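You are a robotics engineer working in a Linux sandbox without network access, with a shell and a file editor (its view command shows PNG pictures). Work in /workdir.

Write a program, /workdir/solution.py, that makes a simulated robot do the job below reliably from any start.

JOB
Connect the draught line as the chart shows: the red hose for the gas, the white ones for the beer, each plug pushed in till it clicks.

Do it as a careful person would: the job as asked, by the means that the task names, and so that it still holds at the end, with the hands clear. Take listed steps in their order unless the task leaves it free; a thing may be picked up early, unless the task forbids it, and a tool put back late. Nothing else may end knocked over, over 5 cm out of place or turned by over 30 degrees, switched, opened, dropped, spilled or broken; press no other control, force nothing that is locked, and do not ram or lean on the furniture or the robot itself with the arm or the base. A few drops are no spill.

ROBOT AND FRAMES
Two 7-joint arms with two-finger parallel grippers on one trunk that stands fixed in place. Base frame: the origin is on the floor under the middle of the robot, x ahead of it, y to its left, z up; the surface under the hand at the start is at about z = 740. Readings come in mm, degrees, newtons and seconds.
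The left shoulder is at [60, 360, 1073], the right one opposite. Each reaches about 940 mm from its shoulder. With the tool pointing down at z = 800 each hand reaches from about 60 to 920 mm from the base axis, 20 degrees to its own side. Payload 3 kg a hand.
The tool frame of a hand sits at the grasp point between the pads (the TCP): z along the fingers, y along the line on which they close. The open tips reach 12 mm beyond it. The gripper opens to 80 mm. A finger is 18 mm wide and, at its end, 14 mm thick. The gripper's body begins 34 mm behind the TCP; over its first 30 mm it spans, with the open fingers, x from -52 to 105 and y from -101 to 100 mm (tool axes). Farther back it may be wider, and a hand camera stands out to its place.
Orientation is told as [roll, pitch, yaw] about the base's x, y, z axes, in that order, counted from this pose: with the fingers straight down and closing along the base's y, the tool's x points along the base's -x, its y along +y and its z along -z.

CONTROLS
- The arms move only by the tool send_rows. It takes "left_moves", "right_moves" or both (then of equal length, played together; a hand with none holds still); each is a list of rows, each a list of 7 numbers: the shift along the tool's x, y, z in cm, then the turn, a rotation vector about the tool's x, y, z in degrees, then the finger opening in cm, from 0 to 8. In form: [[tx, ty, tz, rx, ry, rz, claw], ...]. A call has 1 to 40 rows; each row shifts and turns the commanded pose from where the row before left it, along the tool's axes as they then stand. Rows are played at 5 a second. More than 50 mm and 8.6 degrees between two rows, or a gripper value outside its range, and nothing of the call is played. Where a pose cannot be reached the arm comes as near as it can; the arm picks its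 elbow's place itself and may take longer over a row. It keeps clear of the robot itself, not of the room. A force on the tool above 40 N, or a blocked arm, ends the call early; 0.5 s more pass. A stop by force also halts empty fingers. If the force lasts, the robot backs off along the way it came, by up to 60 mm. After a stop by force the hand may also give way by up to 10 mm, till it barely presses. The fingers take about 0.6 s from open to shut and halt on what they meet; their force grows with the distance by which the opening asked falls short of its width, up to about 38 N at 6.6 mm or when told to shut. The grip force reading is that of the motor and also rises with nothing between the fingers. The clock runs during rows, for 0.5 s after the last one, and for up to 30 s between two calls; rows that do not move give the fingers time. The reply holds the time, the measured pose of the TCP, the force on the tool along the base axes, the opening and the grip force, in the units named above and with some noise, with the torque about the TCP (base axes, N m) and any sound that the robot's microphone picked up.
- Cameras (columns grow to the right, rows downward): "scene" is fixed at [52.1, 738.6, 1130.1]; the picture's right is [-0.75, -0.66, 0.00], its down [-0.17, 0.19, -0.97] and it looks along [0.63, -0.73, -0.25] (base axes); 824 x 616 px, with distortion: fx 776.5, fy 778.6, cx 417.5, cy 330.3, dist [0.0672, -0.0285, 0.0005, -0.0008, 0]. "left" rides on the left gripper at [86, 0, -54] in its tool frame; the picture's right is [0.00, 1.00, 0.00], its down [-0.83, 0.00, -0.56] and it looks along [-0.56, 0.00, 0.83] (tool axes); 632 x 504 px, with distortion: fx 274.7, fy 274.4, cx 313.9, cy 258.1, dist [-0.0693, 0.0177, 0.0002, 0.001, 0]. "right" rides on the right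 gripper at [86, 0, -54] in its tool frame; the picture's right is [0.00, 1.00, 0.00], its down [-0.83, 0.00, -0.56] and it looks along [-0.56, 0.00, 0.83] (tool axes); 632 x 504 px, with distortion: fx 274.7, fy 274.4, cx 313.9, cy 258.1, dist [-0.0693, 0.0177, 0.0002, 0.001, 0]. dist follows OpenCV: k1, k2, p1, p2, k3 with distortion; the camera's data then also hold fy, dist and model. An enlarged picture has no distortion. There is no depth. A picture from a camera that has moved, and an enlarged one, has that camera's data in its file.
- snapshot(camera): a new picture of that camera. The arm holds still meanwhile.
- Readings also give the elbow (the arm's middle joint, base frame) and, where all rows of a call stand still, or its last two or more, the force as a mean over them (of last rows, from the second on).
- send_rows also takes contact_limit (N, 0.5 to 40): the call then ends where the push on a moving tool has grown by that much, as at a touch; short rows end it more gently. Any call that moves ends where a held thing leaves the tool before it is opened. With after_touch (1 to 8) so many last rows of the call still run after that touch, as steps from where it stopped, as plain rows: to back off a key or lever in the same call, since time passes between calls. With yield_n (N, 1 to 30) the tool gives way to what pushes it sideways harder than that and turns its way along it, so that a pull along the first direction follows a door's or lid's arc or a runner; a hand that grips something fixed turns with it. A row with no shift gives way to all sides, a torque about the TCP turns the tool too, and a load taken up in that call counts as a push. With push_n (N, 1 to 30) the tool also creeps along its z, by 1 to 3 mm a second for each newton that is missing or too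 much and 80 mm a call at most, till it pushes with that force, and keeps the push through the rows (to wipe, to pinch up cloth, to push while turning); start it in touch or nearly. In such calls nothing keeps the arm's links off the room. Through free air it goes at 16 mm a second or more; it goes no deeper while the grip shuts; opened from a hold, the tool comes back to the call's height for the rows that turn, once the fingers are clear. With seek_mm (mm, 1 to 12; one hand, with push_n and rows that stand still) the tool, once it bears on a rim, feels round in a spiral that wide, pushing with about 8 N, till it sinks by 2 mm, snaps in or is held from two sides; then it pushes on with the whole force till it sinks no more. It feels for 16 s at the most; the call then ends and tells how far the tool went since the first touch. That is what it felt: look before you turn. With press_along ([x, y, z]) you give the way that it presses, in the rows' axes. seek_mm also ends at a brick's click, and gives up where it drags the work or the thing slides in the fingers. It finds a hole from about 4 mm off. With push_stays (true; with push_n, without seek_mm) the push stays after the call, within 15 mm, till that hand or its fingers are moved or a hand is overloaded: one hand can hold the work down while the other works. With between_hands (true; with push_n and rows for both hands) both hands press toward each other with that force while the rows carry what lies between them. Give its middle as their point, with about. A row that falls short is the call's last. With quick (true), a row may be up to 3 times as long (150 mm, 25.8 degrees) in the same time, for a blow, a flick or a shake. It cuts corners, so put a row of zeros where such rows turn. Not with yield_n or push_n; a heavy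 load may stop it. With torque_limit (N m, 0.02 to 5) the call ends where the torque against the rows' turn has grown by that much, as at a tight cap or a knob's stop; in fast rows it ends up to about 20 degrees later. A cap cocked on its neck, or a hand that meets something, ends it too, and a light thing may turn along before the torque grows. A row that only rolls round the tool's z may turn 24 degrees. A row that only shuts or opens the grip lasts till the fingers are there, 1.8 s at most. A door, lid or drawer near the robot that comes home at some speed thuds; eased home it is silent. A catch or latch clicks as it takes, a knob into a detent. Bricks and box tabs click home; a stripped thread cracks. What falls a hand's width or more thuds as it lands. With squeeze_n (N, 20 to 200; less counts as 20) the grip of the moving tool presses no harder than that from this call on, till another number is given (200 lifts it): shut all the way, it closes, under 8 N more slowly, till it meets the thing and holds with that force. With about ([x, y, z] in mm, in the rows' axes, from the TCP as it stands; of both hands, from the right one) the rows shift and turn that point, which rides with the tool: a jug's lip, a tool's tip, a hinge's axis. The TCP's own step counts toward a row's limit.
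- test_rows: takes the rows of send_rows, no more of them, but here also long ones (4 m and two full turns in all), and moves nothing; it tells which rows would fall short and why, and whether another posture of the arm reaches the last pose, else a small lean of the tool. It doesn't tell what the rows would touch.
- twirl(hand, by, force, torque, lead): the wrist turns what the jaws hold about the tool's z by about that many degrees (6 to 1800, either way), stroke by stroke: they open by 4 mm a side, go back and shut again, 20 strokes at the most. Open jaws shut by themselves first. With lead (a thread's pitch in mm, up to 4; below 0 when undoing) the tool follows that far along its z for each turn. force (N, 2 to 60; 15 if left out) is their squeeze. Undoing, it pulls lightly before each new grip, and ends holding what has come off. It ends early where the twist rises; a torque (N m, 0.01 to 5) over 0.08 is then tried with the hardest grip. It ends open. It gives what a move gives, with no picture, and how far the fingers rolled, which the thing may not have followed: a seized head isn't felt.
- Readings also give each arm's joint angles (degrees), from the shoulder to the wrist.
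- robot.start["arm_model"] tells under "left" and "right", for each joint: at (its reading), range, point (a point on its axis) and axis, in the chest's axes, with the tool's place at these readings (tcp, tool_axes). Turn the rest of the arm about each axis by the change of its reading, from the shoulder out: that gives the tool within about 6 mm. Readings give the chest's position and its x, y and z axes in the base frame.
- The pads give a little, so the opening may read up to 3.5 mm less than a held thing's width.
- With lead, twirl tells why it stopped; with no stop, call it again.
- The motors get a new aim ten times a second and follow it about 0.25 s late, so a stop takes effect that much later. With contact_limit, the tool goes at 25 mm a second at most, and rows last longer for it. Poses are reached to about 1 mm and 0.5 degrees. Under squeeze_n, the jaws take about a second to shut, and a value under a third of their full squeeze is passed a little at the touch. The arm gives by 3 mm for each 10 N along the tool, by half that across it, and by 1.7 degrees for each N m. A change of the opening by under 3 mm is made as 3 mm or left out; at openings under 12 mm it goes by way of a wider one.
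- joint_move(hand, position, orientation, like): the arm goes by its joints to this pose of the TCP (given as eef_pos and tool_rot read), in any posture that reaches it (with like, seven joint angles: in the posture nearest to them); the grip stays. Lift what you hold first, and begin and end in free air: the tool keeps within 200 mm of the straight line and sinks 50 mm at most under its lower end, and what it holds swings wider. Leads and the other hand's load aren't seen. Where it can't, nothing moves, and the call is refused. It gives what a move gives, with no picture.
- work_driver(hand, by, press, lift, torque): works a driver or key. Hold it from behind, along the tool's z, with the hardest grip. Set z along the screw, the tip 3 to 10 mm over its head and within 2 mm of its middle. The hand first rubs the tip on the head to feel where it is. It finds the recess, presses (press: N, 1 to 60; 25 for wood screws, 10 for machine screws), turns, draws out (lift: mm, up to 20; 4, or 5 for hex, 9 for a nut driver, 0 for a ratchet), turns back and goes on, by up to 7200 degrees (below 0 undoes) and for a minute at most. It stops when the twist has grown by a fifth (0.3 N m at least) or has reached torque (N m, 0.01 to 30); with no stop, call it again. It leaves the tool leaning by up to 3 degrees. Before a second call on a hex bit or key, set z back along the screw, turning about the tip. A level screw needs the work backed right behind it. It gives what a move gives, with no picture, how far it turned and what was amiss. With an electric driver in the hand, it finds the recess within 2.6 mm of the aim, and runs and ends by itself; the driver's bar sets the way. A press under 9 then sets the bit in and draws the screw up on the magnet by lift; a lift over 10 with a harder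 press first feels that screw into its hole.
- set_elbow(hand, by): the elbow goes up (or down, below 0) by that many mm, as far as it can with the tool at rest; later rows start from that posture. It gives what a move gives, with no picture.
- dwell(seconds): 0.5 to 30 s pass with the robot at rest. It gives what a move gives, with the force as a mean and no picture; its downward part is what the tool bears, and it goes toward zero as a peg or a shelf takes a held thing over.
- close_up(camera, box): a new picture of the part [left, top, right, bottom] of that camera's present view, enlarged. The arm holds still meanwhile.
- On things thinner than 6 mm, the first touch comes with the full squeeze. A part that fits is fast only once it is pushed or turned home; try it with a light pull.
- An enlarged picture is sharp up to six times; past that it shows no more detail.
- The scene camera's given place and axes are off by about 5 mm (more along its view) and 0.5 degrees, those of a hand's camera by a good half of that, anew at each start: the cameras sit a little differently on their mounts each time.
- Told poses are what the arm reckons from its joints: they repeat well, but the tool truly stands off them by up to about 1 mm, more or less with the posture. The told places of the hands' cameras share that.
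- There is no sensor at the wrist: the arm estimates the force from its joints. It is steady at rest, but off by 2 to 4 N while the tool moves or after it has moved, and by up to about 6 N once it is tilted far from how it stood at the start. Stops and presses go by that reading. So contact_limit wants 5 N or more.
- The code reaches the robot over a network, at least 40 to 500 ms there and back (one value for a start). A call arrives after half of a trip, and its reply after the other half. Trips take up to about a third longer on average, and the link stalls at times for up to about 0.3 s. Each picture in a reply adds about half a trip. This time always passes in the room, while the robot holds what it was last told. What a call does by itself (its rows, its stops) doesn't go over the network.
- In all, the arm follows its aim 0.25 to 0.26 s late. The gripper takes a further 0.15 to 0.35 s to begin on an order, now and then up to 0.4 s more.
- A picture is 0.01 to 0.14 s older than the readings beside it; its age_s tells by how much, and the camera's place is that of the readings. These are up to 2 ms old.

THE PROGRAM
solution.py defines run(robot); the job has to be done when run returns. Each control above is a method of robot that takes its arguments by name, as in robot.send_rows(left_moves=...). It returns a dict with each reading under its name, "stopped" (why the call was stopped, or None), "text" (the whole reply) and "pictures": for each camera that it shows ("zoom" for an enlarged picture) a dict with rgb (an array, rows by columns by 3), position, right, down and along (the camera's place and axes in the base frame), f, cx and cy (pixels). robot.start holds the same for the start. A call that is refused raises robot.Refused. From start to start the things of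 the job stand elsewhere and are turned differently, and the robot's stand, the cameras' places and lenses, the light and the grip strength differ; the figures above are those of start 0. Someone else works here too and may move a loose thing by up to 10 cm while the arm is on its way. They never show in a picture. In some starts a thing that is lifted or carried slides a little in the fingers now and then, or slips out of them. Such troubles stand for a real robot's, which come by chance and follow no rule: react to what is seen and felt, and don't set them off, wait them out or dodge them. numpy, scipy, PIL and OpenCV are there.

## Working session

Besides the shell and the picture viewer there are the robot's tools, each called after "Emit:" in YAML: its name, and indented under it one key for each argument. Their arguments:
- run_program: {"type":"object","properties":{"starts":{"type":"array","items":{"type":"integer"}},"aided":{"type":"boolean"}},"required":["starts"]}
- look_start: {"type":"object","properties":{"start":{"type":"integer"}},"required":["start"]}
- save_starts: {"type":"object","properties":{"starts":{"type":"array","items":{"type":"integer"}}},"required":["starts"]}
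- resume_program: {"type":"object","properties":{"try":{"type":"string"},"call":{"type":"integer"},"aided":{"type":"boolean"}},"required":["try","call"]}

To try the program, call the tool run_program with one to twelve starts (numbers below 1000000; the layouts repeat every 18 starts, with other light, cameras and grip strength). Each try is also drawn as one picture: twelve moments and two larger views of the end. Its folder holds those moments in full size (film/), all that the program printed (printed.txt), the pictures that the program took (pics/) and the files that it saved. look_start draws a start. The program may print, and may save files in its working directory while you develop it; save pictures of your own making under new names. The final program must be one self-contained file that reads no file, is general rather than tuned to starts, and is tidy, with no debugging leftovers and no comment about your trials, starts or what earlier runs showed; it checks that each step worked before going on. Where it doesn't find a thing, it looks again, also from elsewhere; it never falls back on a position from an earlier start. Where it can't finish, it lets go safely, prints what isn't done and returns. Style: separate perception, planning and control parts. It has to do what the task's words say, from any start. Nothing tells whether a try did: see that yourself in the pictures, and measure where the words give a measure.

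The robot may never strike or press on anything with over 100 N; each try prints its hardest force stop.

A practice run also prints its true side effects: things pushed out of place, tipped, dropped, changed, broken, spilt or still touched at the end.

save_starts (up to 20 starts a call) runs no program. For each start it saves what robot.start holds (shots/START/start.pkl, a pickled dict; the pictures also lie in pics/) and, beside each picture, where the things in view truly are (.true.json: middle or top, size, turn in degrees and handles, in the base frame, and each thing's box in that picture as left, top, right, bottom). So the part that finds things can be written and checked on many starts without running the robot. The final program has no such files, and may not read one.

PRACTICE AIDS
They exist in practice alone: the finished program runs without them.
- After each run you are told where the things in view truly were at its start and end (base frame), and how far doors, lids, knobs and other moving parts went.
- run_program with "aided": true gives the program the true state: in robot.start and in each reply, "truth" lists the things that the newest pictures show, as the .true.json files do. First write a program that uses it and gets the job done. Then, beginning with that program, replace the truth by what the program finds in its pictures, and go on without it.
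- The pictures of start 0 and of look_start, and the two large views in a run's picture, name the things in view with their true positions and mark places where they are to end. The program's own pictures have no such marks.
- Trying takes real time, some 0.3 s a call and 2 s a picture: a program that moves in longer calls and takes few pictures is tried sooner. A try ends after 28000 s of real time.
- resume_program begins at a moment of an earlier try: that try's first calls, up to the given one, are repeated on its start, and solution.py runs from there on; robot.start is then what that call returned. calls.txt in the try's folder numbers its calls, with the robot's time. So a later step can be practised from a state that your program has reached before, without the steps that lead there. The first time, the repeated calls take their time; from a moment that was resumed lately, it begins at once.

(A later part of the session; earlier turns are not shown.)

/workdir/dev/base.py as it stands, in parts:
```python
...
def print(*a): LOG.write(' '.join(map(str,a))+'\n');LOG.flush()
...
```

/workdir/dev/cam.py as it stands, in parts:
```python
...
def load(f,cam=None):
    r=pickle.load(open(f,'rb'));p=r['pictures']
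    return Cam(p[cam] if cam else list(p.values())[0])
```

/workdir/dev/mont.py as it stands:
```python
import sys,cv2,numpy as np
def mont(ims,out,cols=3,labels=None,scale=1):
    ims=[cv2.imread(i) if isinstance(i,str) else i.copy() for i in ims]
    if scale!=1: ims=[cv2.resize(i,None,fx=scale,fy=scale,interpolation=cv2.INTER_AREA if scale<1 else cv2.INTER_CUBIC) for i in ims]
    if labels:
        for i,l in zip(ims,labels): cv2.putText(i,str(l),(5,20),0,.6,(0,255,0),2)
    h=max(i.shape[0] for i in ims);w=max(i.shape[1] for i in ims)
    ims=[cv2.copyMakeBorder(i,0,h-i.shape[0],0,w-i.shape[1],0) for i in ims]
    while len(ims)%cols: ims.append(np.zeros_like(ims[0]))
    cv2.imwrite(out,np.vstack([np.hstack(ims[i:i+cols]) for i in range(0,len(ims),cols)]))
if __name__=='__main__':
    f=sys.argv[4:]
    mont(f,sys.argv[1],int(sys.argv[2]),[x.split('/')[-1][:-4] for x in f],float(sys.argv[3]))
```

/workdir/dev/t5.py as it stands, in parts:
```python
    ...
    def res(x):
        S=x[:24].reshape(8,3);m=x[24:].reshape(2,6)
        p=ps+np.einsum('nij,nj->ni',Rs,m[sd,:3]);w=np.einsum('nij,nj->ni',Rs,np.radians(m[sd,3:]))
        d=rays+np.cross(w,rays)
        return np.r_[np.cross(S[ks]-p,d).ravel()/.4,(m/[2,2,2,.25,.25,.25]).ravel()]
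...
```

```bash
cd /workdir; mkdir -p parts; cat > parts/00_head.py <<'EOF'
"""Connect the draught line as the chart on the wall shows.

Perception finds the sockets, the plugs and the run of each hose with the hand cameras.
Planning picks the next plug to push in, or a hose to pull clear, with a model of the hand
and of a hose that slides on the bench. Control carries that out and checks it.
Lengths are in mm and angles in degrees, in the base frame, unless said otherwise.
"""
import itertools
from dataclasses import dataclass, field

import cv2
import numpy as np
from scipy import ndimage, optimize
from scipy.spatial import cKDTree
from scipy.spatial.transform import Rotation

CHART = (("red", "CO2 OUT", "KEG GAS"),
         ("white", "KEG BEER", "FILTER IN"),
         ("white", "FILTER OUT", "COOLER IN"),
         ("white", "COOLER OUT", "TAP IN"))
# An appliance is known by its colour and its number of sockets; they are named left to right.
PORTS = {("black", 1): ("CO2 OUT",),
         ("black", 2): ("KEG GAS", "KEG BEER"),
         ("red", 2): ("COOLER IN", "COOLER OUT"),
         ("blue", 2): ("FILTER IN", "FILTER OUT"),
         ("wood", 1): ("TAP IN",)}
COLOUR_OF = {port: colour for colour, *ports in CHART for port in ports}
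MATE_OF = {a: b for _, *ports in CHART for a, b in (ports, ports[::-1])}

BENCH_Z = 740.0
RING_RADII = (7.6, 11.0)    # the grey ring round a socket
# A plug is measured along its axis from the middle of its eight-sided body.
PLUG_HALF = 14.5            # half the body's length
PLUG_RADIUS = 8.3
PLUG_TIP = 30.5             # end of the metal stem
PLUG_TAIL = 24.0            # end of the collar, where the hose begins
HOSE_RADIUS = 3.0
HOSE_LENGTH = 465.0         # from collar to collar
DROOP = 150.0               # length of hose that hangs clear of the bench behind a socket

X, Y, Z = np.eye(3)
FINGERS_DOWN = np.diag([-1.0, 1.0, -1.0])


class Trouble(Exception):
    """A step did not work out."""


def heading(yaw):
    """Level unit vector(s) for a yaw."""
    a = np.radians(yaw)
    return np.stack([np.cos(a), np.sin(a), np.zeros_like(a)], axis=-1)


def yaw_of(v):
    return np.degrees(np.arctan2(v[..., 1], v[..., 0]))


def wrap(angle):
    return (angle + 180.0) % 360.0 - 180.0


def hand_axes(yaw, tilt=0.0, roll=0.0):
    """Tool axes with the fingers tilted toward `yaw` and rolled about that direction."""
    return Rotation.from_euler("ZXY", [yaw, roll, -tilt], degrees=True).as_matrix() @ FINGERS_DOWN


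def arc_lengths(points):
    return np.r_[0.0, np.cumsum(np.linalg.norm(np.diff(points, axis=0), axis=1))]


def along_curve(points, at):
    """The points of a polyline at the given arc lengths."""
    s = arc_lengths(points)
    return np.stack([np.interp(at, s, c) for c in points.T], axis=-1)

EOF
cat > parts/20_perception.py <<'EOF'

# ---------------------------------------------------------------------------------------------
# Perception
# ---------------------------------------------------------------------------------------------

def sample(image, uv):
    """Bilinear samples of a one-channel image at (column, row) places."""
    return ndimage.map_coordinates(image, [uv[..., 1], uv[..., 0]], order=1, mode="constant")


def ramp(value, low, high):
    return np.clip((value - low) / (high - low), 0.0, 1.0)


class View:
    """A hand camera's picture, placed by the tool's pose and the camera's mount on the tool."""

    def __init__(self, picture, tool_position, tool_axes, mount):
        self.picture, self.tool_position, self.tool_axes = picture, tool_position, tool_axes
        self.rgb = picture["rgb"]
        self.focal = np.array([picture["f"], picture.get("fy", picture["f"])])
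        self.centre = np.array([picture["cx"], picture["cy"]])
        self.dist = np.array(picture.get("dist", np.zeros(5)), float)
        self.place(mount)

    def place(self, mount):
        """`mount` holds the camera's place in the tool frame and a small turn off its told axes."""
        self.position = self.tool_position + self.tool_axes @ mount[:3]
        told = np.array([self.picture[k] for k in ("right", "down", "along")], float)
        turn = Rotation.from_rotvec(self.tool_axes @ mount[3:], degrees=True)
        self.axes = (turn * Rotation.from_matrix(told.T)).as_matrix().T

    def project(self, points):
        q = (np.asarray(points) - self.position) @ self.axes.T
        x, y = (np.clip(q[..., i] / np.maximum(q[..., 2], 1.0), -2.0, 2.0) for i in (0, 1))
        k1, k2, p1, p2, k3 = self.dist
        r2 = x * x + y * y
        radial = 1 + r2 * (k1 + r2 * (k2 + r2 * k3))
        return np.stack([x * radial + 2 * p1 * x * y + p2 * (r2 + 2 * x * x),
                         y * radial + 2 * p2 * x * y + p1 * (r2 + 2 * y * y)],
                        axis=-1) * self.focal + self.centre

    def rays(self, uv):
        seen = ((np.reshape(uv, (-1, 2)) - self.centre) / self.focal)[:, None]
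        flat = cv2.undistortPointsIter(seen, np.eye(3), self.dist, None, None, (3, 30, 1e-8))[:, 0]
        d = np.c_[flat, np.ones(len(flat))] @ self.axes
        return d / np.linalg.norm(d, axis=1, keepdims=True)

    def rectify(self, origin, column_step, row_step, size):
        """The picture laid out on a plane; black where the plane is out of view."""
        rows, columns = np.mgrid[:size[1], :size[0]]
        uv = self.project(origin + columns[..., None] * column_step + rows[..., None] * row_step)
        return cv2.remap(self.rgb, uv.astype(np.float32), None, cv2.INTER_LINEAR).astype(np.float32)


def slide_to_plane(eye, points, axis, value):
    """Where the lines from `eye` through `points` meet the plane on which that axis has `value`."""
    d = points - eye
    return eye + d * ((value - eye[..., axis]) / d[..., axis])[..., None]


# --- Sockets ---

def find_filter(view):
    """Rough (x, y) of the foot of the blue filter's front, or None."""
    image = cv2.GaussianBlur(view.rgb, (0, 0), 1.2).astype(float) + 4
    blue = (image[..., 2] > 1.3 * image[..., 0]) & (image[..., 2] > 1.1 * image[..., 1])
    labels, count = ndimage.label(ndimage.binary_opening(blue, np.ones((5, 5))))
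    if not count:
        return None
    rows, columns = np.nonzero(labels == 1 + np.bincount(labels.ravel())[1:].argmax())
    if len(rows) < 500:
        return None
    spots = slide_to_plane(view.position, view.position + view.rays(np.c_[columns, rows]), 2, BENCH_Z)
    front = np.percentile(spots[:, 0], 1)
    return np.array([front, np.median(spots[spots[:, 0] < front + 25, 1])])


def colour_name(rgb):
    red, green, blue = rgb + 4.0
    if blue > 1.25 * red:
        return "blue"
    if red > 1.3 * blue and red - blue > 16:
        return "red" if green - blue < 0.25 * (red - blue) else "wood"
    return "black"


def find_rings(view, face_x):
    """Pixel place and surrounding colour of each socket ring on an upright face near `face_x`."""
    scale, half = 0.5, 29
    radius = np.hypot(*np.mgrid[-half:half + 1, -half:half + 1]) * scale
    inner, outer = RING_RADII
    pattern = ramp(radius, inner - 0.25, inner + 0.25) * ramp(radius, outer + 0.25, outer - 0.25)
    origin = np.array([face_x, view.position[1] - 400, BENCH_Z + 130])
    image = view.rectify(origin, scale * Y, -scale * Z, (1600, 320))
    match = cv2.matchTemplate(image.min(axis=2), cv2.GaussianBlur(np.float32(pattern), (0, 0), 1.3),
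                              cv2.TM_CCOEFF_NORMED)
    peaks = (match == ndimage.maximum_filter(match, 41)) & (match > 0.66)
    rings = []
    for v, u in np.argwhere(peaks[1:-1, 1:-1]) + 1:
        patch = image[v:v + 2 * half + 1, u:u + 2 * half + 1]
        if not patch.max(axis=2).all():
            continue
        du, dv = ((c - a) / (2 * (2 * b - a - c)) for a, b, c in (match[v, u - 1:u + 2], match[v - 1:v + 2, u]))
        spot = origin + scale * ((u + du + half) * Y - (v + dv + half) * Z)
        rings.append((view.project(spot), np.median(patch[radius > outer + 2], axis=0)))
    return rings


def ring_rays(views, face_x):
    """One record for each ring in each view: (side, view, ray, colour round it)."""
    return [(side, view, view.rays(uv)[0], rgb)
            for side in views for view in views[side] for uv, rgb in find_rings(view, face_x)]


def meet_face(seen, face_x):
    eyes = np.array([view.position for _, view, _, _ in seen])
    return slide_to_plane(eyes, eyes + np.array([ray for _, _, ray, _ in seen]), 0, face_x)


def sweep_face(views, guess_x):
    """The x of the plane on which the rings of the several views fall together."""
    seen = [s for offset in (-30, 0, 30) for s in ring_rays(views, guess_x + offset)]
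    if len(seen) < 10:
        raise Trouble("no sockets in view")

    def agreement(x):
        spots = meet_face(seen, x)
        return np.exp(-((spots[:, None] - spots) ** 2).sum(axis=2) / 50).sum()
    return max(np.arange(guess_x - 80, guess_x + 80, 2.0), key=agreement)


def name_sockets(ys, colours):
    """Port names of sockets that are listed from left to right."""
    groups = [[0]]
    for i in range(1, len(ys)):
        if colours[i] == colours[i - 1] and ys[i - 1] - ys[i] < 80:
            groups[-1].append(i)
        else:
            groups.append([i])
    names = [name for g in groups for name in PORTS.get((colours[g[0]], len(g)), (None,) * len(g))]
    if sorted(filter(None, names)) != sorted(COLOUR_OF):
        raise Trouble("not every socket was found")
    return names


def measure_sockets(views, mounts, guess_x):
    """Fit the row of sockets and both camera mounts to the rings seen from several poses.

    Returns the sockets as each arm reckons them, {side: {port: place}}, and the mounts.
    """
    face_x = sweep_face(views, guess_x)
    seen = ring_rays(views, face_x)
    spots = meet_face(seen, face_x)
    level = np.median(spots[:, 2])
    order = [i for i in np.argsort(-spots[:, 1]) if abs(spots[i, 2] - level) < 12]
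    groups = np.split(order, 1 + np.flatnonzero(-np.diff(spots[order, 1]) > 14))
    groups = [g for g in groups if len(g) >= 3]
    ys = [np.median(spots[g, 1]) for g in groups]
    names = name_sockets(ys, [colour_name(np.median([seen[i][3] for i in g], axis=0)) for g in groups])

    sides = list(views)
    used = [seen[i] for g in groups for i in g]
    socket = np.concatenate([[k] * len(g) for k, g in enumerate(groups)])
    arm = np.array([sides.index(s[0]) for s in used])
    eyes = np.array([s[1].position for s in used])
    axes = np.array([s[1].tool_axes for s in used])
    rays = np.array([s[2] for s in used])
    spread = np.tile([3.0, 3.0, 3.0, 0.3, 0.3, 0.3, 0.8, 0.8, 0.8], len(sides))

    def unpack(p):
        row = np.c_[np.full(len(ys), p[0]), p[2:2 + len(ys)], np.full(len(ys), p[1])]
        per_arm = p[2 + len(ys):].reshape(len(sides), 9)
        return row[None] + per_arm[:, None, 6:], per_arm[:, :6]

    def residuals(p):
        places, change = unpack(p)
        shift, turn = (np.einsum("nij,nj->ni", axes, c) for c in (change[arm, :3], np.radians(change[arm, 3:])))
        miss = np.cross(places[arm, socket] - eyes - shift, rays + np.cross(turn, rays))
        return np.r_[miss.ravel() / 0.5, p[2 + len(ys):] / spread]

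    fit = optimize.least_squares(residuals, np.r_[face_x, level, ys, 0 * spread], loss="soft_l1")
    if np.median(np.abs(fit.fun)) > 1.5:
        raise Trouble("the views of the sockets disagree")
    places, change = unpack(fit.x)
    return ({side: {name: place for name, place in zip(names, row) if name} for side, row in zip(sides, places)},
            {side: mounts[side] + c for side, c in zip(sides, change)})


# --- The bench from above ---

@dataclass
class End:
    """One end of a hose: a plug that lies loose, or one that sits in the socket `port`."""
    centre: np.ndarray
    yaw: float
    port: str = None
    doubt: float = 0.0

    @property
    def tail(self):
        return self.centre - PLUG_TAIL * heading(self.yaw)


@dataclass
class Hose:
    """A hose from the collar of ends[0] on; ends[1] is None where that plug was not seen."""
    colour: str
    ends: tuple
    points: np.ndarray
    certainty: float = 0.0

    def reversed(self):
        return Hose(self.colour, self.ends[::-1], self.points[::-1], self.certainty)

    @property
    def ports(self):
        return [end.port for end in self.ends if end and end.port]


def seated_end(port, place):
    return End(place - PLUG_HALF * X, 0.0, port)


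def colour_maps(image, reach):
    """How white and how red each pixel is (0 to 1), in an image that is scaled to the mat's grey."""
    darkest = image.min(axis=2)
    ground = cv2.morphologyEx(cv2.blur(darkest, (3, 3)), cv2.MORPH_OPEN, np.ones((reach, reach), np.uint8))
    ground = np.clip(cv2.blur(ground, (reach, reach)), 0.6, 1.3)
    white = ramp(darkest / ground, 1.3, 1.7) * ramp(darkest / (image.max(axis=2) + 1e-3), 0.6, 0.72)
    red = ramp(image[..., 0] / (image[..., 1:].max(axis=2) + 0.1), 1.45, 1.95)
    return {"white": white, "red": red}


class BenchMap:
    """The bench in front of the appliances at 1 mm a pixel, from pictures that share one viewpoint."""
    LEVEL = BENCH_Z + 5
    DEPTH = 400

    def __init__(self, tiles, face_x, y_range):
        self.eye = tiles[0].position
        self.face_x = face_x
        self.origin = np.array([face_x - self.DEPTH, y_range[0], self.LEVEL])
        size = (int(y_range[1] - y_range[0]), self.DEPTH + 40)
        total, weight = 0.0, 1e-6
        for tile in tiles:
            image = tile.rectify(self.origin, Y, X, size)
            inside = ndimage.binary_erosion(image.any(axis=2), iterations=2)
            mat = np.median(image[150:self.DEPTH - 20][inside[150:self.DEPTH - 20]], axis=0)
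            share = ndimage.distance_transform_edt(inside)[..., None] ** 2
            total, weight = total + share * image / mat, weight + share
        self.image = np.float32(total / weight)
        self.shown = colour_maps(self.image, 31)
        self.maps = {colour: shown.copy() for colour, shown in self.shown.items()}
        for shown in self.maps.values():
            shown[self.DEPTH + 1:] = 0

    def pixel(self, points):
        return (slide_to_plane(self.eye, np.asarray(points), 2, self.LEVEL) - self.origin)[..., 1::-1]

    def point(self, uv, z):
        flat = self.origin + uv[..., :1] * Y + uv[..., 1:] * X
        return slide_to_plane(self.eye, flat, 2, z)

    def free_area(self):
        """(front x, right y, left y) of the bare mat; edges or other things bound it."""
        image = cv2.blur(self.image, (3, 3))
        grey = (image.min(axis=2) > 0.8 * image.max(axis=2)) & (image[..., 1] > 0.5)
        free = (grey | (ndimage.maximum_filter(self.maps["red"], 7) > 0.5))[:self.DEPTH - 5]
        middle = free.shape[1] // 2

        def run_out(share, limit):
            stops = np.flatnonzero(ndimage.median_filter(share, 5) < limit)
            return stops[0] if len(stops) else len(share)
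        front = len(free) - run_out(free[::-1, middle - 250:middle + 250].mean(axis=1), 0.7)
        share = free[front + 5:].mean(axis=0)
        right, left = middle - run_out(share[middle::-1], 0.6), middle + run_out(share[middle:], 0.8)
        return self.origin[0] + front, self.origin[1] + right, self.origin[1] + left

    def holds_plug(self, end, colour):
        """Whether a plug of that colour stands out of the socket, hard by the face."""
        body = end.centre + np.array([[u, v, 6.0] for u in (-10, -5, 0, 5) for v in (-4, 0, 4)])
        return sample(self.shown[colour], self.pixel(body)).mean() > 0.6

    def evidence(self, colour):
        """The map of one colour, undecided where a hose of the other one may hide it."""
        other = self.maps["red" if colour == "white" else "white"]
        return np.maximum(self.maps[colour], 0.62 * ndimage.maximum_filter(other, 3))


def grid(us, vs):
    return np.array(list(itertools.product(us, vs)), float)


def find_plugs(bench, colour, seated):
    """Loose plugs of a colour, best first: a thick oblong with a hose at one end only."""
    own, shown = bench.maps[colour], bench.evidence(colour)
    body = grid(range(-12, 13, 3), range(-6, 7, 3))
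    beside = np.r_[grid(range(-12, 13, 4), (-12.5, 12.5)), grid((-20, -23, 20, 23), (-8, 8))]
    behind, ahead = grid((-19, -23, -27, -31, -35, -39), (0,)), grid((36, 39, 42), (0,))
    spots = np.argwhere(cv2.blur(own, (11, 11))[::2, ::2] > 0.55)[:, ::-1] * 2.0
    yaws = np.arange(0, 360, 7.5)
    scores = np.zeros((len(yaws), len(spots)))
    for row, yaw in zip(scores, np.radians(yaws)):
        turn = np.array([[np.sin(yaw), np.cos(yaw)], [np.cos(yaw), -np.sin(yaw)]])
        row[:] = sum(weight * sample(image, spots[:, None] + part @ turn).mean(axis=1) for weight, image, part in
                     ((1.0, shown, body), (-0.6, own, beside), (0.15, shown, behind), (-0.1, own, ahead)))
    taken = [bench.pixel(end.centre) for end in seated]
    plugs = []
    for i in np.argsort(-scores.max(axis=0, initial=0)):
        score = scores[:, i].max()
        if score < 0.82 or len(plugs) == 8:
            break
        if all(np.linalg.norm(spots[i] - t) > 14 for t in taken):
            taken.append(spots[i])
            plugs.append(End(bench.point(spots[i], BENCH_Z + PLUG_RADIUS), wrap(yaws[scores[:, i].argmax()]),
                             doubt=1.0 - float(ramp(score, 0.85, 1.03))))
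    return plugs


def follow(shown, start, angle, goals, outside):
    """Beam search along a hose in the map.

    `goals` are (pixel, angle) at which it may end. Returns {goal index: [(cost, pixels)]};
    the index None stands for running off the mat.
    """
    step = 4.0
    turns = np.radians(np.arange(-21, 22, 3.5))
    place, angle, cost = start[None], np.array([angle]), np.zeros(1)
    history, arrivals = [], {}
    for n in range(1, int(1.2 * HOSE_LENGTH / step)):
        parent = np.repeat(np.arange(len(place)), len(turns))
        turn = np.tile(turns, len(place))
        angle = angle[parent] + turn
        ahead = np.c_[np.cos(angle), np.sin(angle)]
        across = ahead[:, ::-1] * [-1, 1]
        place = place[parent] + step * ahead
        far_left, left, middle, right, far_right = (sample(shown, place + k * across) for k in (-5, -1.8, 0, 1.8, 5))
        cost = (cost[parent] + 3.0 * (1 - (left + middle + right) / 3) ** 2
                + 0.15 * np.minimum(far_left, far_right) + (4.0 if n > 2 else 1.0) * turn ** 2)
        order = np.argsort(cost)
        order = order[cost[order] < min(cost[order[0]] + 14, 45)]
        if not len(order):
            break
        cell = np.round(np.c_[place[order] / 1.3, angle[order] / 0.12]).astype(int) @ [1 << 24, 1 << 12, 1]
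        order = order[np.sort(np.unique(cell, return_index=True)[1])]
        region = np.round(place[order] / 8).astype(int) @ [1 << 12, 1]
        by_region = np.argsort(region, kind="stable")
        rank = np.arange(len(order)) - np.searchsorted(region[by_region], region[by_region])
        order = order[np.sort(by_region[rank < 20])][:400]
        place, angle, cost = place[order], angle[order], cost[order]
        history.append((place, parent[order]))
        for k, (goal, goal_angle) in enumerate(goals):
            total = cost + ((place - goal) ** 2).sum(axis=1) / 8 + 8 * (1 - np.cos(angle - goal_angle))
            i = total.argmin()
            if total[i] - cost[i] < 6:
                arrivals.setdefault(k, []).append((total[i], n, i))
        off = np.flatnonzero(outside(place))
        if len(off):
            arrivals.setdefault(None, []).append((cost[off[0]], n, off[0]))

    def path(n, i):
        pixels = []
        for places, parents in history[n - 1::-1]:
            pixels.append(places[i])
            i = parents[i]
        return np.array(pixels + [start])[::-1]
    return {k: [(c, path(n, i)) for c, n, i in found] for k, found in arrivals.items()}


def lift_trace(bench, pixels, first, last):
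    """The trace in space: on the bench, but for the stretches that hang from a socket."""
    s = arc_lengths(pixels)
    z = np.full(len(s), BENCH_Z + HOSE_RADIUS)
    for end, distance in ((first, s), (last, s[-1] - s)):
        if end:
            reach = DROOP if end.port else 50.0
            rise = end.centre[2] - BENCH_Z - HOSE_RADIUS
            z = np.maximum(z, BENCH_Z + HOSE_RADIUS + rise * np.cos(np.pi / 2 * ramp(distance, 0, reach)) ** 2)
    return bench.point(pixels, z)


def pairings(free, links):
    """Every way of choosing links among the ends `free` that uses no end twice."""
    if not free:
        yield ()
        return
    first, rest = free[0], free[1:]
    yield from pairings(rest, links)
    for other in (None,) + rest:
        if (first, other) in links:
            for more in pairings(tuple(k for k in rest if k != other), links):
                yield ((first, other),) + more


def trace_hoses(bench, colour, ends, area, known):
    """Join the ends into hoses that are smooth, of the right length and cover what is seen.

    `known` are the hoses of the last look: plugs that have not moved likely keep their mates.
    """
    front, right, _ = area
    shown = bench.evidence(colour)
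    goals = []
    for end in ends:
        tail, centre = bench.pixel([end.tail, end.centre])
        goals.append((tail, np.arctan2(*(centre - tail)[::-1])))

    def outside(uv):
        return (uv[:, 0] < right - bench.origin[1] - 2) | (uv[:, 1] < front - bench.origin[0] - 2)

    def unmoved(end):
        return next((k for k, hose in enumerate(known) for old in hose.ends if old and hose.colour == colour
                     and np.linalg.norm(old.centre - end.centre) < 6 and abs(wrap(old.yaw - end.yaw)) < 20), None)

    links = {}
    for i, (tail, angle) in enumerate(goals):
        for j, found in follow(shown, tail, angle + np.pi, goals, outside).items():
            if j == i:
                continue
            key = (i, j) if j is None or i < j else (j, i)
            for cost, pixels in found:
                points = lift_trace(bench, pixels, ends[i], None if j is None else ends[j])
                excess = arc_lengths(points)[-1] - HOSE_LENGTH
                if j is None:
                    cost += 14 + max(excess, 0) / 4 - 0.02 * len(pixels)
                else:
                    cost += min((excess / 9) ** 2, abs(excess) / 3, 12 if outside(pixels).sum() > 5 else np.inf)
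                    if unmoved(ends[i]) is not None and unmoved(ends[j]) is not None:
                        cost += -4 if unmoved(ends[i]) == unmoved(ends[j]) else 4
                if cost < links.get(key, (np.inf,))[0]:
                    links[key] = (cost, pixels, points if key[0] == i else points[::-1])

    marks = np.argwhere(ndimage.binary_erosion(bench.maps[colour] > 0.6)[::2, ::2])[:, ::-1] * 2.0
    for end in ends:
        axis = bench.pixel(end.centre + np.outer(np.arange(-20, 31, 5), heading(end.yaw)))
        marks = marks[cKDTree(axis).query(marks)[0] > 11]
    covers = {key: cKDTree(link[1]).query(marks)[0] < 4.5 for key, link in links.items()}

    def total(choice):
        used = {k for key in choice for k in key}
        covered = np.any([covers[key] for key in choice], axis=0)
        return (sum(links[key][0] for key in choice) - 0.12 * covered.sum()
                + sum(25 * (1 - end.doubt) for k, end in enumerate(ends) if k not in used))

    count = sum(row[0] == colour for row in CHART)
    ranked = sorted(((total(c), c) for c in pairings(tuple(range(len(ends))), links)
                     if sum(1 if j is not None else 0.5 for _, j in c) <= count), key=lambda r: r[0])
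    lowest, best = ranked[0]
    return [Hose(colour, (ends[i], None if j is None else ends[j]), links[i, j][2],
                 next(cost for cost, c in ranked if (i, j) not in c) - lowest) for i, j in best]


# --- A plug from close by ---

def plug_outline(view, centre, axis):
    """Points on the outline of a plug's body in a view, their outward normals, and pixels per mm."""
    side = np.cross(Z, axis)
    side /= np.linalg.norm(side)
    a = np.arange(16)[:, None] * np.pi / 8
    rim = PLUG_RADIUS * (np.cos(a) * side + np.sin(a) * np.cross(axis, side))
    corners = view.project(np.r_[centre + rim + PLUG_HALF * axis, centre + rim - PLUG_HALF * axis])
    hull = corners[cv2.convexHull(np.float32(corners), returnPoints=False)[:, 0]]
    hull = np.r_[hull, hull[:1]]
    ring = along_curve(hull, np.linspace(0, arc_lengths(hull)[-1], 120, endpoint=False))
    tangent = np.roll(ring, -1, axis=0) - np.roll(ring, 1, axis=0)
    normals = tangent[:, ::-1] * [1, -1] / np.linalg.norm(tangent, axis=1, keepdims=True)
    return ring, normals, view.focal[0] / ((centre - view.position) @ view.axes[2])


def close_map(view, colour):
    """How much each pixel of a close view looks like a plug of that colour."""
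    image = cv2.GaussianBlur(view.rgb, (0, 0), 1.0).astype(np.float32)
    darkest = image.min(axis=2)
    if colour == "red":
        return ramp(image[..., 0] / (image[..., 1:].max(axis=2) + 6), 1.3, 1.9)
    mat, bright = np.percentile(darkest, [35, 97])
    return ramp(darkest, mat + 0.15 * (bright - mat), mat + 0.5 * (bright - mat))


def fit_plug(views, colour, centre, yaw, search):
    """Fit a plug's outline to close views, from a guess that is within `search` mm.

    Returns its centre, its axis and the contrast (0 to 1) along the outline in each view.
    """
    maps = [close_map(view, colour) for view in views]
    frame = np.array([heading(yaw), heading(yaw + 90), Z])

    def pose(p):
        pitch = np.radians(p[4])
        return centre + p[:3] @ frame, np.cos(pitch) * heading(yaw + p[3]) + np.sin(pitch) * Z

    def contrasts(p, widths):
        out = []
        for view, image in zip(views, maps):
            ring, normals, scale = plug_outline(view, *pose(p))
            steps = np.multiply.outer(widths, scale * normals)
            inner, outer = sample(image, ring - steps), sample(image, ring + steps)
            out.append((inner * (1 - 0.7 * outer)).mean())
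        return np.array(out)

    def cost(p, widths):
        height = centre[2] + p[2] - BENCH_Z - PLUG_RADIUS
        raised = 0.002 * height ** 2 + 0.0002 * p[4] ** 2 if len(views) == 1 else 0.002 * abs(height) + 0.001 * abs(p[4])
        return raised - contrasts(p, widths).mean()

    offsets = np.arange(-search, search + 0.1, 2.0)
    p = min((np.array([u, v, 0, 0, 0.0]) for u in offsets for v in offsets), key=lambda p: cost(p, (1.5, 3.0)))
    for widths, size in (((1.0, 2.0, 3.0), 2.0), ((0.4, 0.9), 0.6)):
        simplex = np.r_[[p], p + size * np.diag([1, 1, 0.5, 3, 1.5])]
        p = optimize.minimize(cost, p, args=(widths,), method="Nelder-Mead",
                              options=dict(initial_simplex=simplex, xatol=0.05, fatol=1e-4)).x
    return (*pose(p), contrasts(p, (1.0, 2.0)))

EOF
cat > dev/lib.py <<'EOF'
import glob,pickle,sys,time,json,os
sys.path.insert(0,'/workdir/dev')
for _f in sorted(glob.glob('/workdir/parts/*.py')): exec(compile(open(_f).read(),_f,'exec'))
from mont import mont
np.set_printoptions(precision=1,suppress=True,linewidth=200)
SH={0:(0,0),1:(-50,-50),2:(0,50),3:(50,50),4:(0,-50),5:(100,100),6:(-50,50),7:(50,100),8:(50,-50),9:(100,0),10:(100,50),11:(100,-50),12:(50,50),13:(100,-50),14:(100,100),15:(100,50),16:(100,0),17:(-50,0)}
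def draw(b,hoses,ends=(),area=None):
    im=np.clip(b.image[:,:,::-1]*85,0,255).astype(np.uint8).copy()
    cols=[(0,160,0),(255,60,0),(200,0,200),(0,200,255),(255,255,0),(0,100,255),(100,100,255)]
    for h,c in zip(hoses,cols):
        cv2.polylines(im,[np.int32(b.pixel(h.points).round())],False,c,1)
        u=b.pixel(h.points[len(h.points)//2]).astype(int)
        cv2.putText(im,'%d/%d'%(arc_lengths(h.points)[-1],h.certainty),(int(u[0])+4,int(u[1])-4),0,.45,(0,255,255))
    for e in ends:
        a,t=b.pixel([e.centre,e.centre+PLUG_TIP*heading(e.yaw)]).round().astype(int).tolist()
        cv2.line(im,a,t,(0,255,0),1);cv2.circle(im,a,3,(0,0,0) if e.doubt<.3 else (0,0,255),-1)
    if area:
        f,r,l=area;p=b.pixel([[b.face_x,r,745],[f,r,745],[f,l,745],[b.face_x,l,745]]);cv2.polylines(im,[np.int32(p)],False,(0,255,0))
    return im
EOF
cat > dev/t8.py <<'EOF'
exec(open('/workdir/dev/lib.py').read())
ims=[]
for f in sorted(glob.glob('runs/008*/data.pkl')):
    st=int(f.split('start')[1].split('/')[0]);dx,dy=SH[st];off=np.array([dx,dy,0])
    V=pickle.load(open(f,'rb'))['views'];t=time.time()
    M={s:np.array([86,0,-54.6,0,0,0]) for s in('left','right')}
    mk=lambda v:View(v['pic'],v['p'],v['R'],M[v['side']])
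    g=find_filter(mk(V[0]))
    S,M=measure_sockets({s:[mk(v) for v in V if v['tag']=='cal' and v['side']==s] for s in M},M,g[0])
    print(st,g-off[:2],S['left']['KEG GAS']-off,S['right']['FILTER OUT']-off,M['left'],M['right'],round(time.time()-t,1));t=time.time()
    fx=S['left']['KEG GAS'][0]
    b=BenchMap([mk(v) for v in V if v['tag']=='tile'],fx,(dy-380,dy+410));area=b.free_area()
    H=[];E=[]
    for c in('red','white'):
        e=find_plugs(b,c,[]);E+=e;H+=trace_hoses(b,c,e,area,[])
    print('   area',np.array(area)-[dx,dy,dy],'doubt',[round(e.doubt,1) for e in E],[(int(arc_lengths(h.points)[-1]),int(h.certainty)) for h in H],round(time.time()-t,1))
    ims.append(draw(b,H,E,area))
    tr=[np.array(t['centre']) for v in V if v['tag']=='survey' for t in v['truth'] if t['name']=='hose plug']
    PV=[mk(v) for v in V if v['tag']=='plug']
    for k,col in((0,'red'),(2,'white')):
        c0=tr[0 if k==0 else 6];e=min(E,key=lambda e:np.linalg.norm(e.centre-c0));t=time.time()
        c,a,q=fit_plug(PV[k:k+1],col,e.centre,e.yaw,6);c2,a2,q2=fit_plug(PV[k:k+2],col,c,yaw_of(a),2)
        F=np.array([heading(yaw_of(a)),heading(yaw_of(a)+90),Z])
        print('   ',col,F@(e.centre-c0),F@(c-c0),F@(c2-c0),np.array([e.yaw,yaw_of(a),yaw_of(a2),np.degrees(a2[2])]),(q*100).round(),(q2*100).round(),round(time.time()-t,1))
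mont(ims,'view/m.png',2)
EOF
python3 dev/t8.py
```

```text
10 [ 692.8 -150.3] [690.  199.6 792.8] [ 689.4 -172.5  790.9] [ 81.9   1.2 -53.6   0.3   0.    0.2] [ 87.8  -1.2 -55.1   0.   -0.3  -0. ] 5.0
   area [ 402. -325.  378.] doubt [0.0, 0.0, 1.0, 1.0, 0.0, 0.0, 0.0, 0.0, 0.0, 0.0, 0.8, 0.8] [(434, 29), (437, 7), (440, 7), (440, 71)] 2.9
    red [-5.7  2.3  0.3] [-5.2  1.2  2.3] [-5.3  1.   5.6] [-97.5 -99.2 -97.5 -21. ] [85.] [93. 91.] 0.7
    white [-4.1 -1.7 -0.7] [-4.6  1.3  1.9] [-2.1  1.4  2.4] [127.5 131.3 118.4 -27.5] [73.] [80. 78.] 1.1
11 [ 698.  -152.8] [689.9 198.9 791.8] [ 689.9 -173.3  792.8] [ 84.8   1.9 -57.   -0.1  -0.3  -0. ] [ 89.2   2.5 -59.5  -0.   -0.2  -0.1] 4.6
   area [ 401.9 -325.   379. ] doubt [0.0, 0.0, 0.0, 0.0, 0.0, 0.0, 0.0, 0.0, 0.7, 1.0] [(443, 96), (439, 98), (436, 74), (430, 15)] 2.0
    red [-5.6  2.   0.3] [-5.  -0.5  2.4] [-4.2 -0.3  3.3] [-82.5 -82.1 -83.9 -19.9] [84.] [92. 89.] 0.5
    white [-5.7 -0.6 -2.7] [-2.5 -0.7 -0.4] [-1.6 -0.6  0.9] [120.  116.1 111.1 -13.1] [75.] [78. 78.] 0.5
14 [ 700.3 -148.3] [691.4 199.3 791.6] [ 690.3 -174.   791.6] [ 86.1   1.  -54.2   0.   -0.    0.2] [ 87.8  -1.4 -55.6   0.1   0.1  -0. ] 5.9
   area [ 404.4 -326.   376. ] doubt [0.0, 0.0, 0.9, 0.9, 1.0, 0.0, 0.0, 0.0, 0.0, 0.0, 0.0, 0.4, 1.0] [(431, 28), (449, 95), (442, 30), (433, 18)] 2.7
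    red [-4.2  2.8  0.3] [-5.   1.2  1.2] [-3.4  1.3  1.8] [-82.5 -86.2 -87.  -14.8] [80.] [87. 84.] 0.9
    white [-4.9 -1.6  0.3] [-2.5  0.9  0.5] [-3.6  0.7  4.6] [ 82.5  81.5  82.4 -17.8] [79.] [83. 82.] 0.4
17 [ 697.  -147.1] [689.2 199.1 791.5] [ 690.5 -174.2  791.7] [ 90.7   1.7 -53.7   0.   -0.1   0. ] [ 85.4  -3.9 -54.8   0.3  -0.1  -0.4] 5.8
   area [ 402.2 -326.   375. ] doubt [0.0, 0.0, 1.0, 1.0, 0.0, 0.0, 0.0, 0.0, 0.0, 0.0, 0.7, 0.8] [(432, 29), (457, 0), (441, 64), (443, 0)] 3.0
    red [-3.4  2.7  0.3] [-4.6  0.7  1.7] [-4.8  0.5  4.4] [-105.  -102.7 -101.   -18.2] [85.] [92. 91.] 0.5
    white [-5.3 -1.   0.3] [-2.9  0.4  1. ] [-3.9  0.2  5.5] [ 82.5  83.3  84.7 -19.4] [79.] [84. 83.] 1.0
6 [ 690.7 -151.4] [691.  198.8 790.9] [ 690.1 -174.1  792.1] [ 88.9   0.8 -54.5   0.1  -0.1   0.1] [ 83.4   2.6 -53.   -0.1  -0.3  -0. ] 5.7
   area [ 402. -325.  378.] doubt [0.0, 0.0, 1.0, 0.0, 0.0, 0.0, 0.0, 0.0, 0.0, 0.1, 0.7] [(437, 29), (447, 102), (434, 21), (433, 56)] 2.2
    red [-3.2  2.3  0.3] [-5.1  1.4  3. ] [-5.3  1.4  3.6] [-52.5 -54.6 -60.3 -11.3] [80.] [80. 76.] 0.5
    white [-4.5 -1.4  0.3] [-2.7  0.1  0.3] [-4.1  0.6  5. ] [105.  102.1 100.1 -16. ] [75.] [76. 77.] 0.4
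7 [ 696.7 -138. ] [689.9 199.3 792.3] [ 689.7 -173.4  791.8] [ 87.9  -0.5 -51.4   0.1  -0.3  -0.2] [ 90.2   0.7 -54.8  -0.3  -0.5   0. ] 4.4
   area [ 401.9 -325.   379. ] doubt [0.0, 0.2, 0.8, 0.0, 0.0, 0.0, 0.0, 0.0, 0.0, 0.8, 0.9] [(435, 81), (439, 20), (424, 0), (452, 0)] 2.3
    red [-7.8  1.9  0.3] [-4.  1.  1.] [-4.7  0.9  4.5] [-90.  -89.2 -89.4 -14.7] [88.] [92. 91.] 0.5
    white [-2.4  0.1  0.3] [-3.7 -0.4  1.5] [-4.5 -0.2  5.5] [ 90.   90.2  89.9 -18.4] [78.] [84. 82.] 0.5
```

```bash
cd /workdir && ls -la . parts dev runs | head -100 && cat parts/00_head.py
```

```text
.:
total 48
drwxr-xr-x  9 agent agent 4096 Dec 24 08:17 .
drwxr-xr-x 22 root  root  4096 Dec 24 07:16 ..
drwxr-xr-x  2 agent agent 4096 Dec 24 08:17 dev
drwxr-xr-x  2 agent agent 4096 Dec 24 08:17 parts
drwxr-xr-x  2 agent agent 4096 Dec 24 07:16 pics
drwxr-xr-x 16 agent agent 4096 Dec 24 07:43 runs
drwxr-xr-x 20 agent agent 4096 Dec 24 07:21 shots
-rw-r--r--  1 agent agent 9048 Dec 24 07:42 solution.py
drwxr-xr-x  3 agent agent 4096 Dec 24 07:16 start0
drwxr-xr-x  2 agent agent 4096 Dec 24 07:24 view

dev:
total 84
drwxr-xr-x 2 agent agent 4096 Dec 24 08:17 .
drwxr-xr-x 9 agent agent 4096 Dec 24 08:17 ..
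-rw-r--r-- 1 agent agent 3327 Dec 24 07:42 base.py
-rw-r--r-- 1 agent agent 1473 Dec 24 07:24 cam.py
-rw-r--r-- 1 agent agent 1379 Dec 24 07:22 e1.py
-rw-r--r-- 1 agent agent  935 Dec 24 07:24 e2.py
-rw-r--r-- 1 agent agent  948 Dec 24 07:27 e3.py
-rw-r--r-- 1 agent agent 1308 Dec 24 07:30 e4.py
-rw-r--r-- 1 agent agent 1481 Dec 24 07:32 e5.py
-rw-r--r-- 1 agent agent 2912 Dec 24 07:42 e6.py
-rw-r--r-- 1 agent agent 1336 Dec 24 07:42 kin.py
-rw-r--r-- 1 agent agent 1299 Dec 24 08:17 lib.py
-rw-r--r-- 1 agent agent  808 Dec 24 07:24 mont.py
-rw-r--r-- 1 agent agent  982 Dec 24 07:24 t1.py
-rw-r--r-- 1 agent agent  833 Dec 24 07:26 t2.py
-rw-r--r-- 1 agent agent  599 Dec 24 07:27 t3.py
-rw-r--r-- 1 agent agent 1242 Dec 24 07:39 t4.py
-rw-r--r-- 1 agent agent 2824 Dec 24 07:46 t5.py
-rw-r--r-- 1 agent agent  662 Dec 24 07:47 t6.py
-rw-r--r-- 1 agent agent 1830 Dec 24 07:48 t7.py
-rw-r--r-- 1 agent agent 1717 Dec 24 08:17 t8.py

parts:
total 36
drwxr-xr-x 2 agent agent  4096 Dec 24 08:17 .
drwxr-xr-x 9 agent agent  4096 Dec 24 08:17 ..
-rw-r--r-- 1 agent agent  2707 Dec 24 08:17 00_head.py
-rw-r--r-- 1 agent agent 23943 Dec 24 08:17 20_perception.py

runs:
total 64
drwxr-xr-x 16 agent agent 4096 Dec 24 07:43 .
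drwxr-xr-x  9 agent agent 4096 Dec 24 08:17 ..
drwxr-xr-x  4 agent agent 4096 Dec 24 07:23 002_start0
drwxr-xr-x  4 agent agent 4096 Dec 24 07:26 003_start0
drwxr-xr-x  4 agent agent 4096 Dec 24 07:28 004_start0
drwxr-xr-x  4 agent agent 4096 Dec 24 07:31 005_start0
drwxr-xr-x  4 agent agent 4096 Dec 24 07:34 006_start0
drwxr-xr-x  4 agent agent 4096 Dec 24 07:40 007_start1
drwxr-xr-x  4 agent agent 4096 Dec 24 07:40 007_start2
drwxr-xr-x  4 agent agent 4096 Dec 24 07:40 007_start3
drwxr-xr-x  4 agent agent 4096 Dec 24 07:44 008_start10
drwxr-xr-x  4 agent agent 4096 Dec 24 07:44 008_start11
drwxr-xr-x  4 agent agent 4096 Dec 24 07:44 008_start14
drwxr-xr-x  4 agent agent 4096 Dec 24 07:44 008_start17
drwxr-xr-x  4 agent agent 4096 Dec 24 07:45 008_start6
drwxr-xr-x  4 agent agent 4096 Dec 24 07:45 008_start7
"""Connect the draught line as the chart on the wall shows.

Perception finds the sockets, the plugs and the run of each hose with the hand cameras.
Planning picks the next plug to push in, or a hose to pull clear, with a model of the hand
and of a hose that slides on the bench. Control carries that out and checks it.
Lengths are in mm and angles in degrees, in the base frame, unless said otherwise.
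"""
import itertools
from dataclasses import dataclass, field

import cv2
import numpy as np
from scipy import ndimage, optimize
from scipy.spatial import cKDTree
from scipy.spatial.transform import Rotation

CHART = (("red", "CO2 OUT", "KEG GAS"),
         ("white", "KEG BEER", "FILTER IN"),
         ("white", "FILTER OUT", "COOLER IN"),
         ("white", "COOLER OUT", "TAP IN"))
# An appliance is known by its colour and its number of sockets; they are named left to right.
PORTS = {("black", 1): ("CO2 OUT",),
         ("black", 2): ("KEG GAS", "KEG BEER"),
         ("red", 2): ("COOLER IN", "COOLER OUT"),
         ("blue", 2): ("FILTER IN", "FILTER OUT"),
         ("wood", 1): ("TAP IN",)}
COLOUR_OF = {port: colour for colour, *ports in CHART for port in ports}
MATE_OF = {a: b for _, *ports in CHART for a, b in (ports, ports[::-1])}

BENCH_Z = 740.0
RING_RADII = (7.6, 11.0)    # the grey ring round a socket
# A plug is measured along its axis from the middle of its eight-sided body.
PLUG_HALF = 14.5            # half the body's length
PLUG_RADIUS = 8.3
PLUG_TIP = 30.5             # end of the metal stem
PLUG_TAIL = 24.0            # end of the collar, where the hose begins
HOSE_RADIUS = 3.0
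HOSE_LENGTH = 465.0         # from collar to collar
DROOP = 150.0               # length of hose that hangs clear of the bench behind a socket

X, Y, Z = np.eye(3)
FINGERS_DOWN = np.diag([-1.0, 1.0, -1.0])


class Trouble(Exception):
    """A step did not work out."""


def heading(yaw):
    """Level unit vector(s) for a yaw."""
    a = np.radians(yaw)
    return np.stack([np.cos(a), np.sin(a), np.zeros_like(a)], axis=-1)


def yaw_of(v):
    return np.degrees(np.arctan2(v[..., 1], v[..., 0]))


def wrap(angle):
    return (angle + 180.0) % 360.0 - 180.0


def hand_axes(yaw, tilt=0.0, roll=0.0):
    """Tool axes with the fingers tilted toward `yaw` and rolled about that direction."""
    return Rotation.from_euler("ZXY", [yaw, roll, -tilt], degrees=True).as_matrix() @ FINGERS_DOWN


def arc_lengths(points):
    return np.r_[0.0, np.cumsum(np.linalg.norm(np.diff(points, axis=0), axis=1))]


def along_curve(points, at):
    """The points of a polyline at the given arc lengths."""
    s = arc_lengths(points)
    return np.stack([np.interp(at, s, c) for c in points.T], axis=-1)
```

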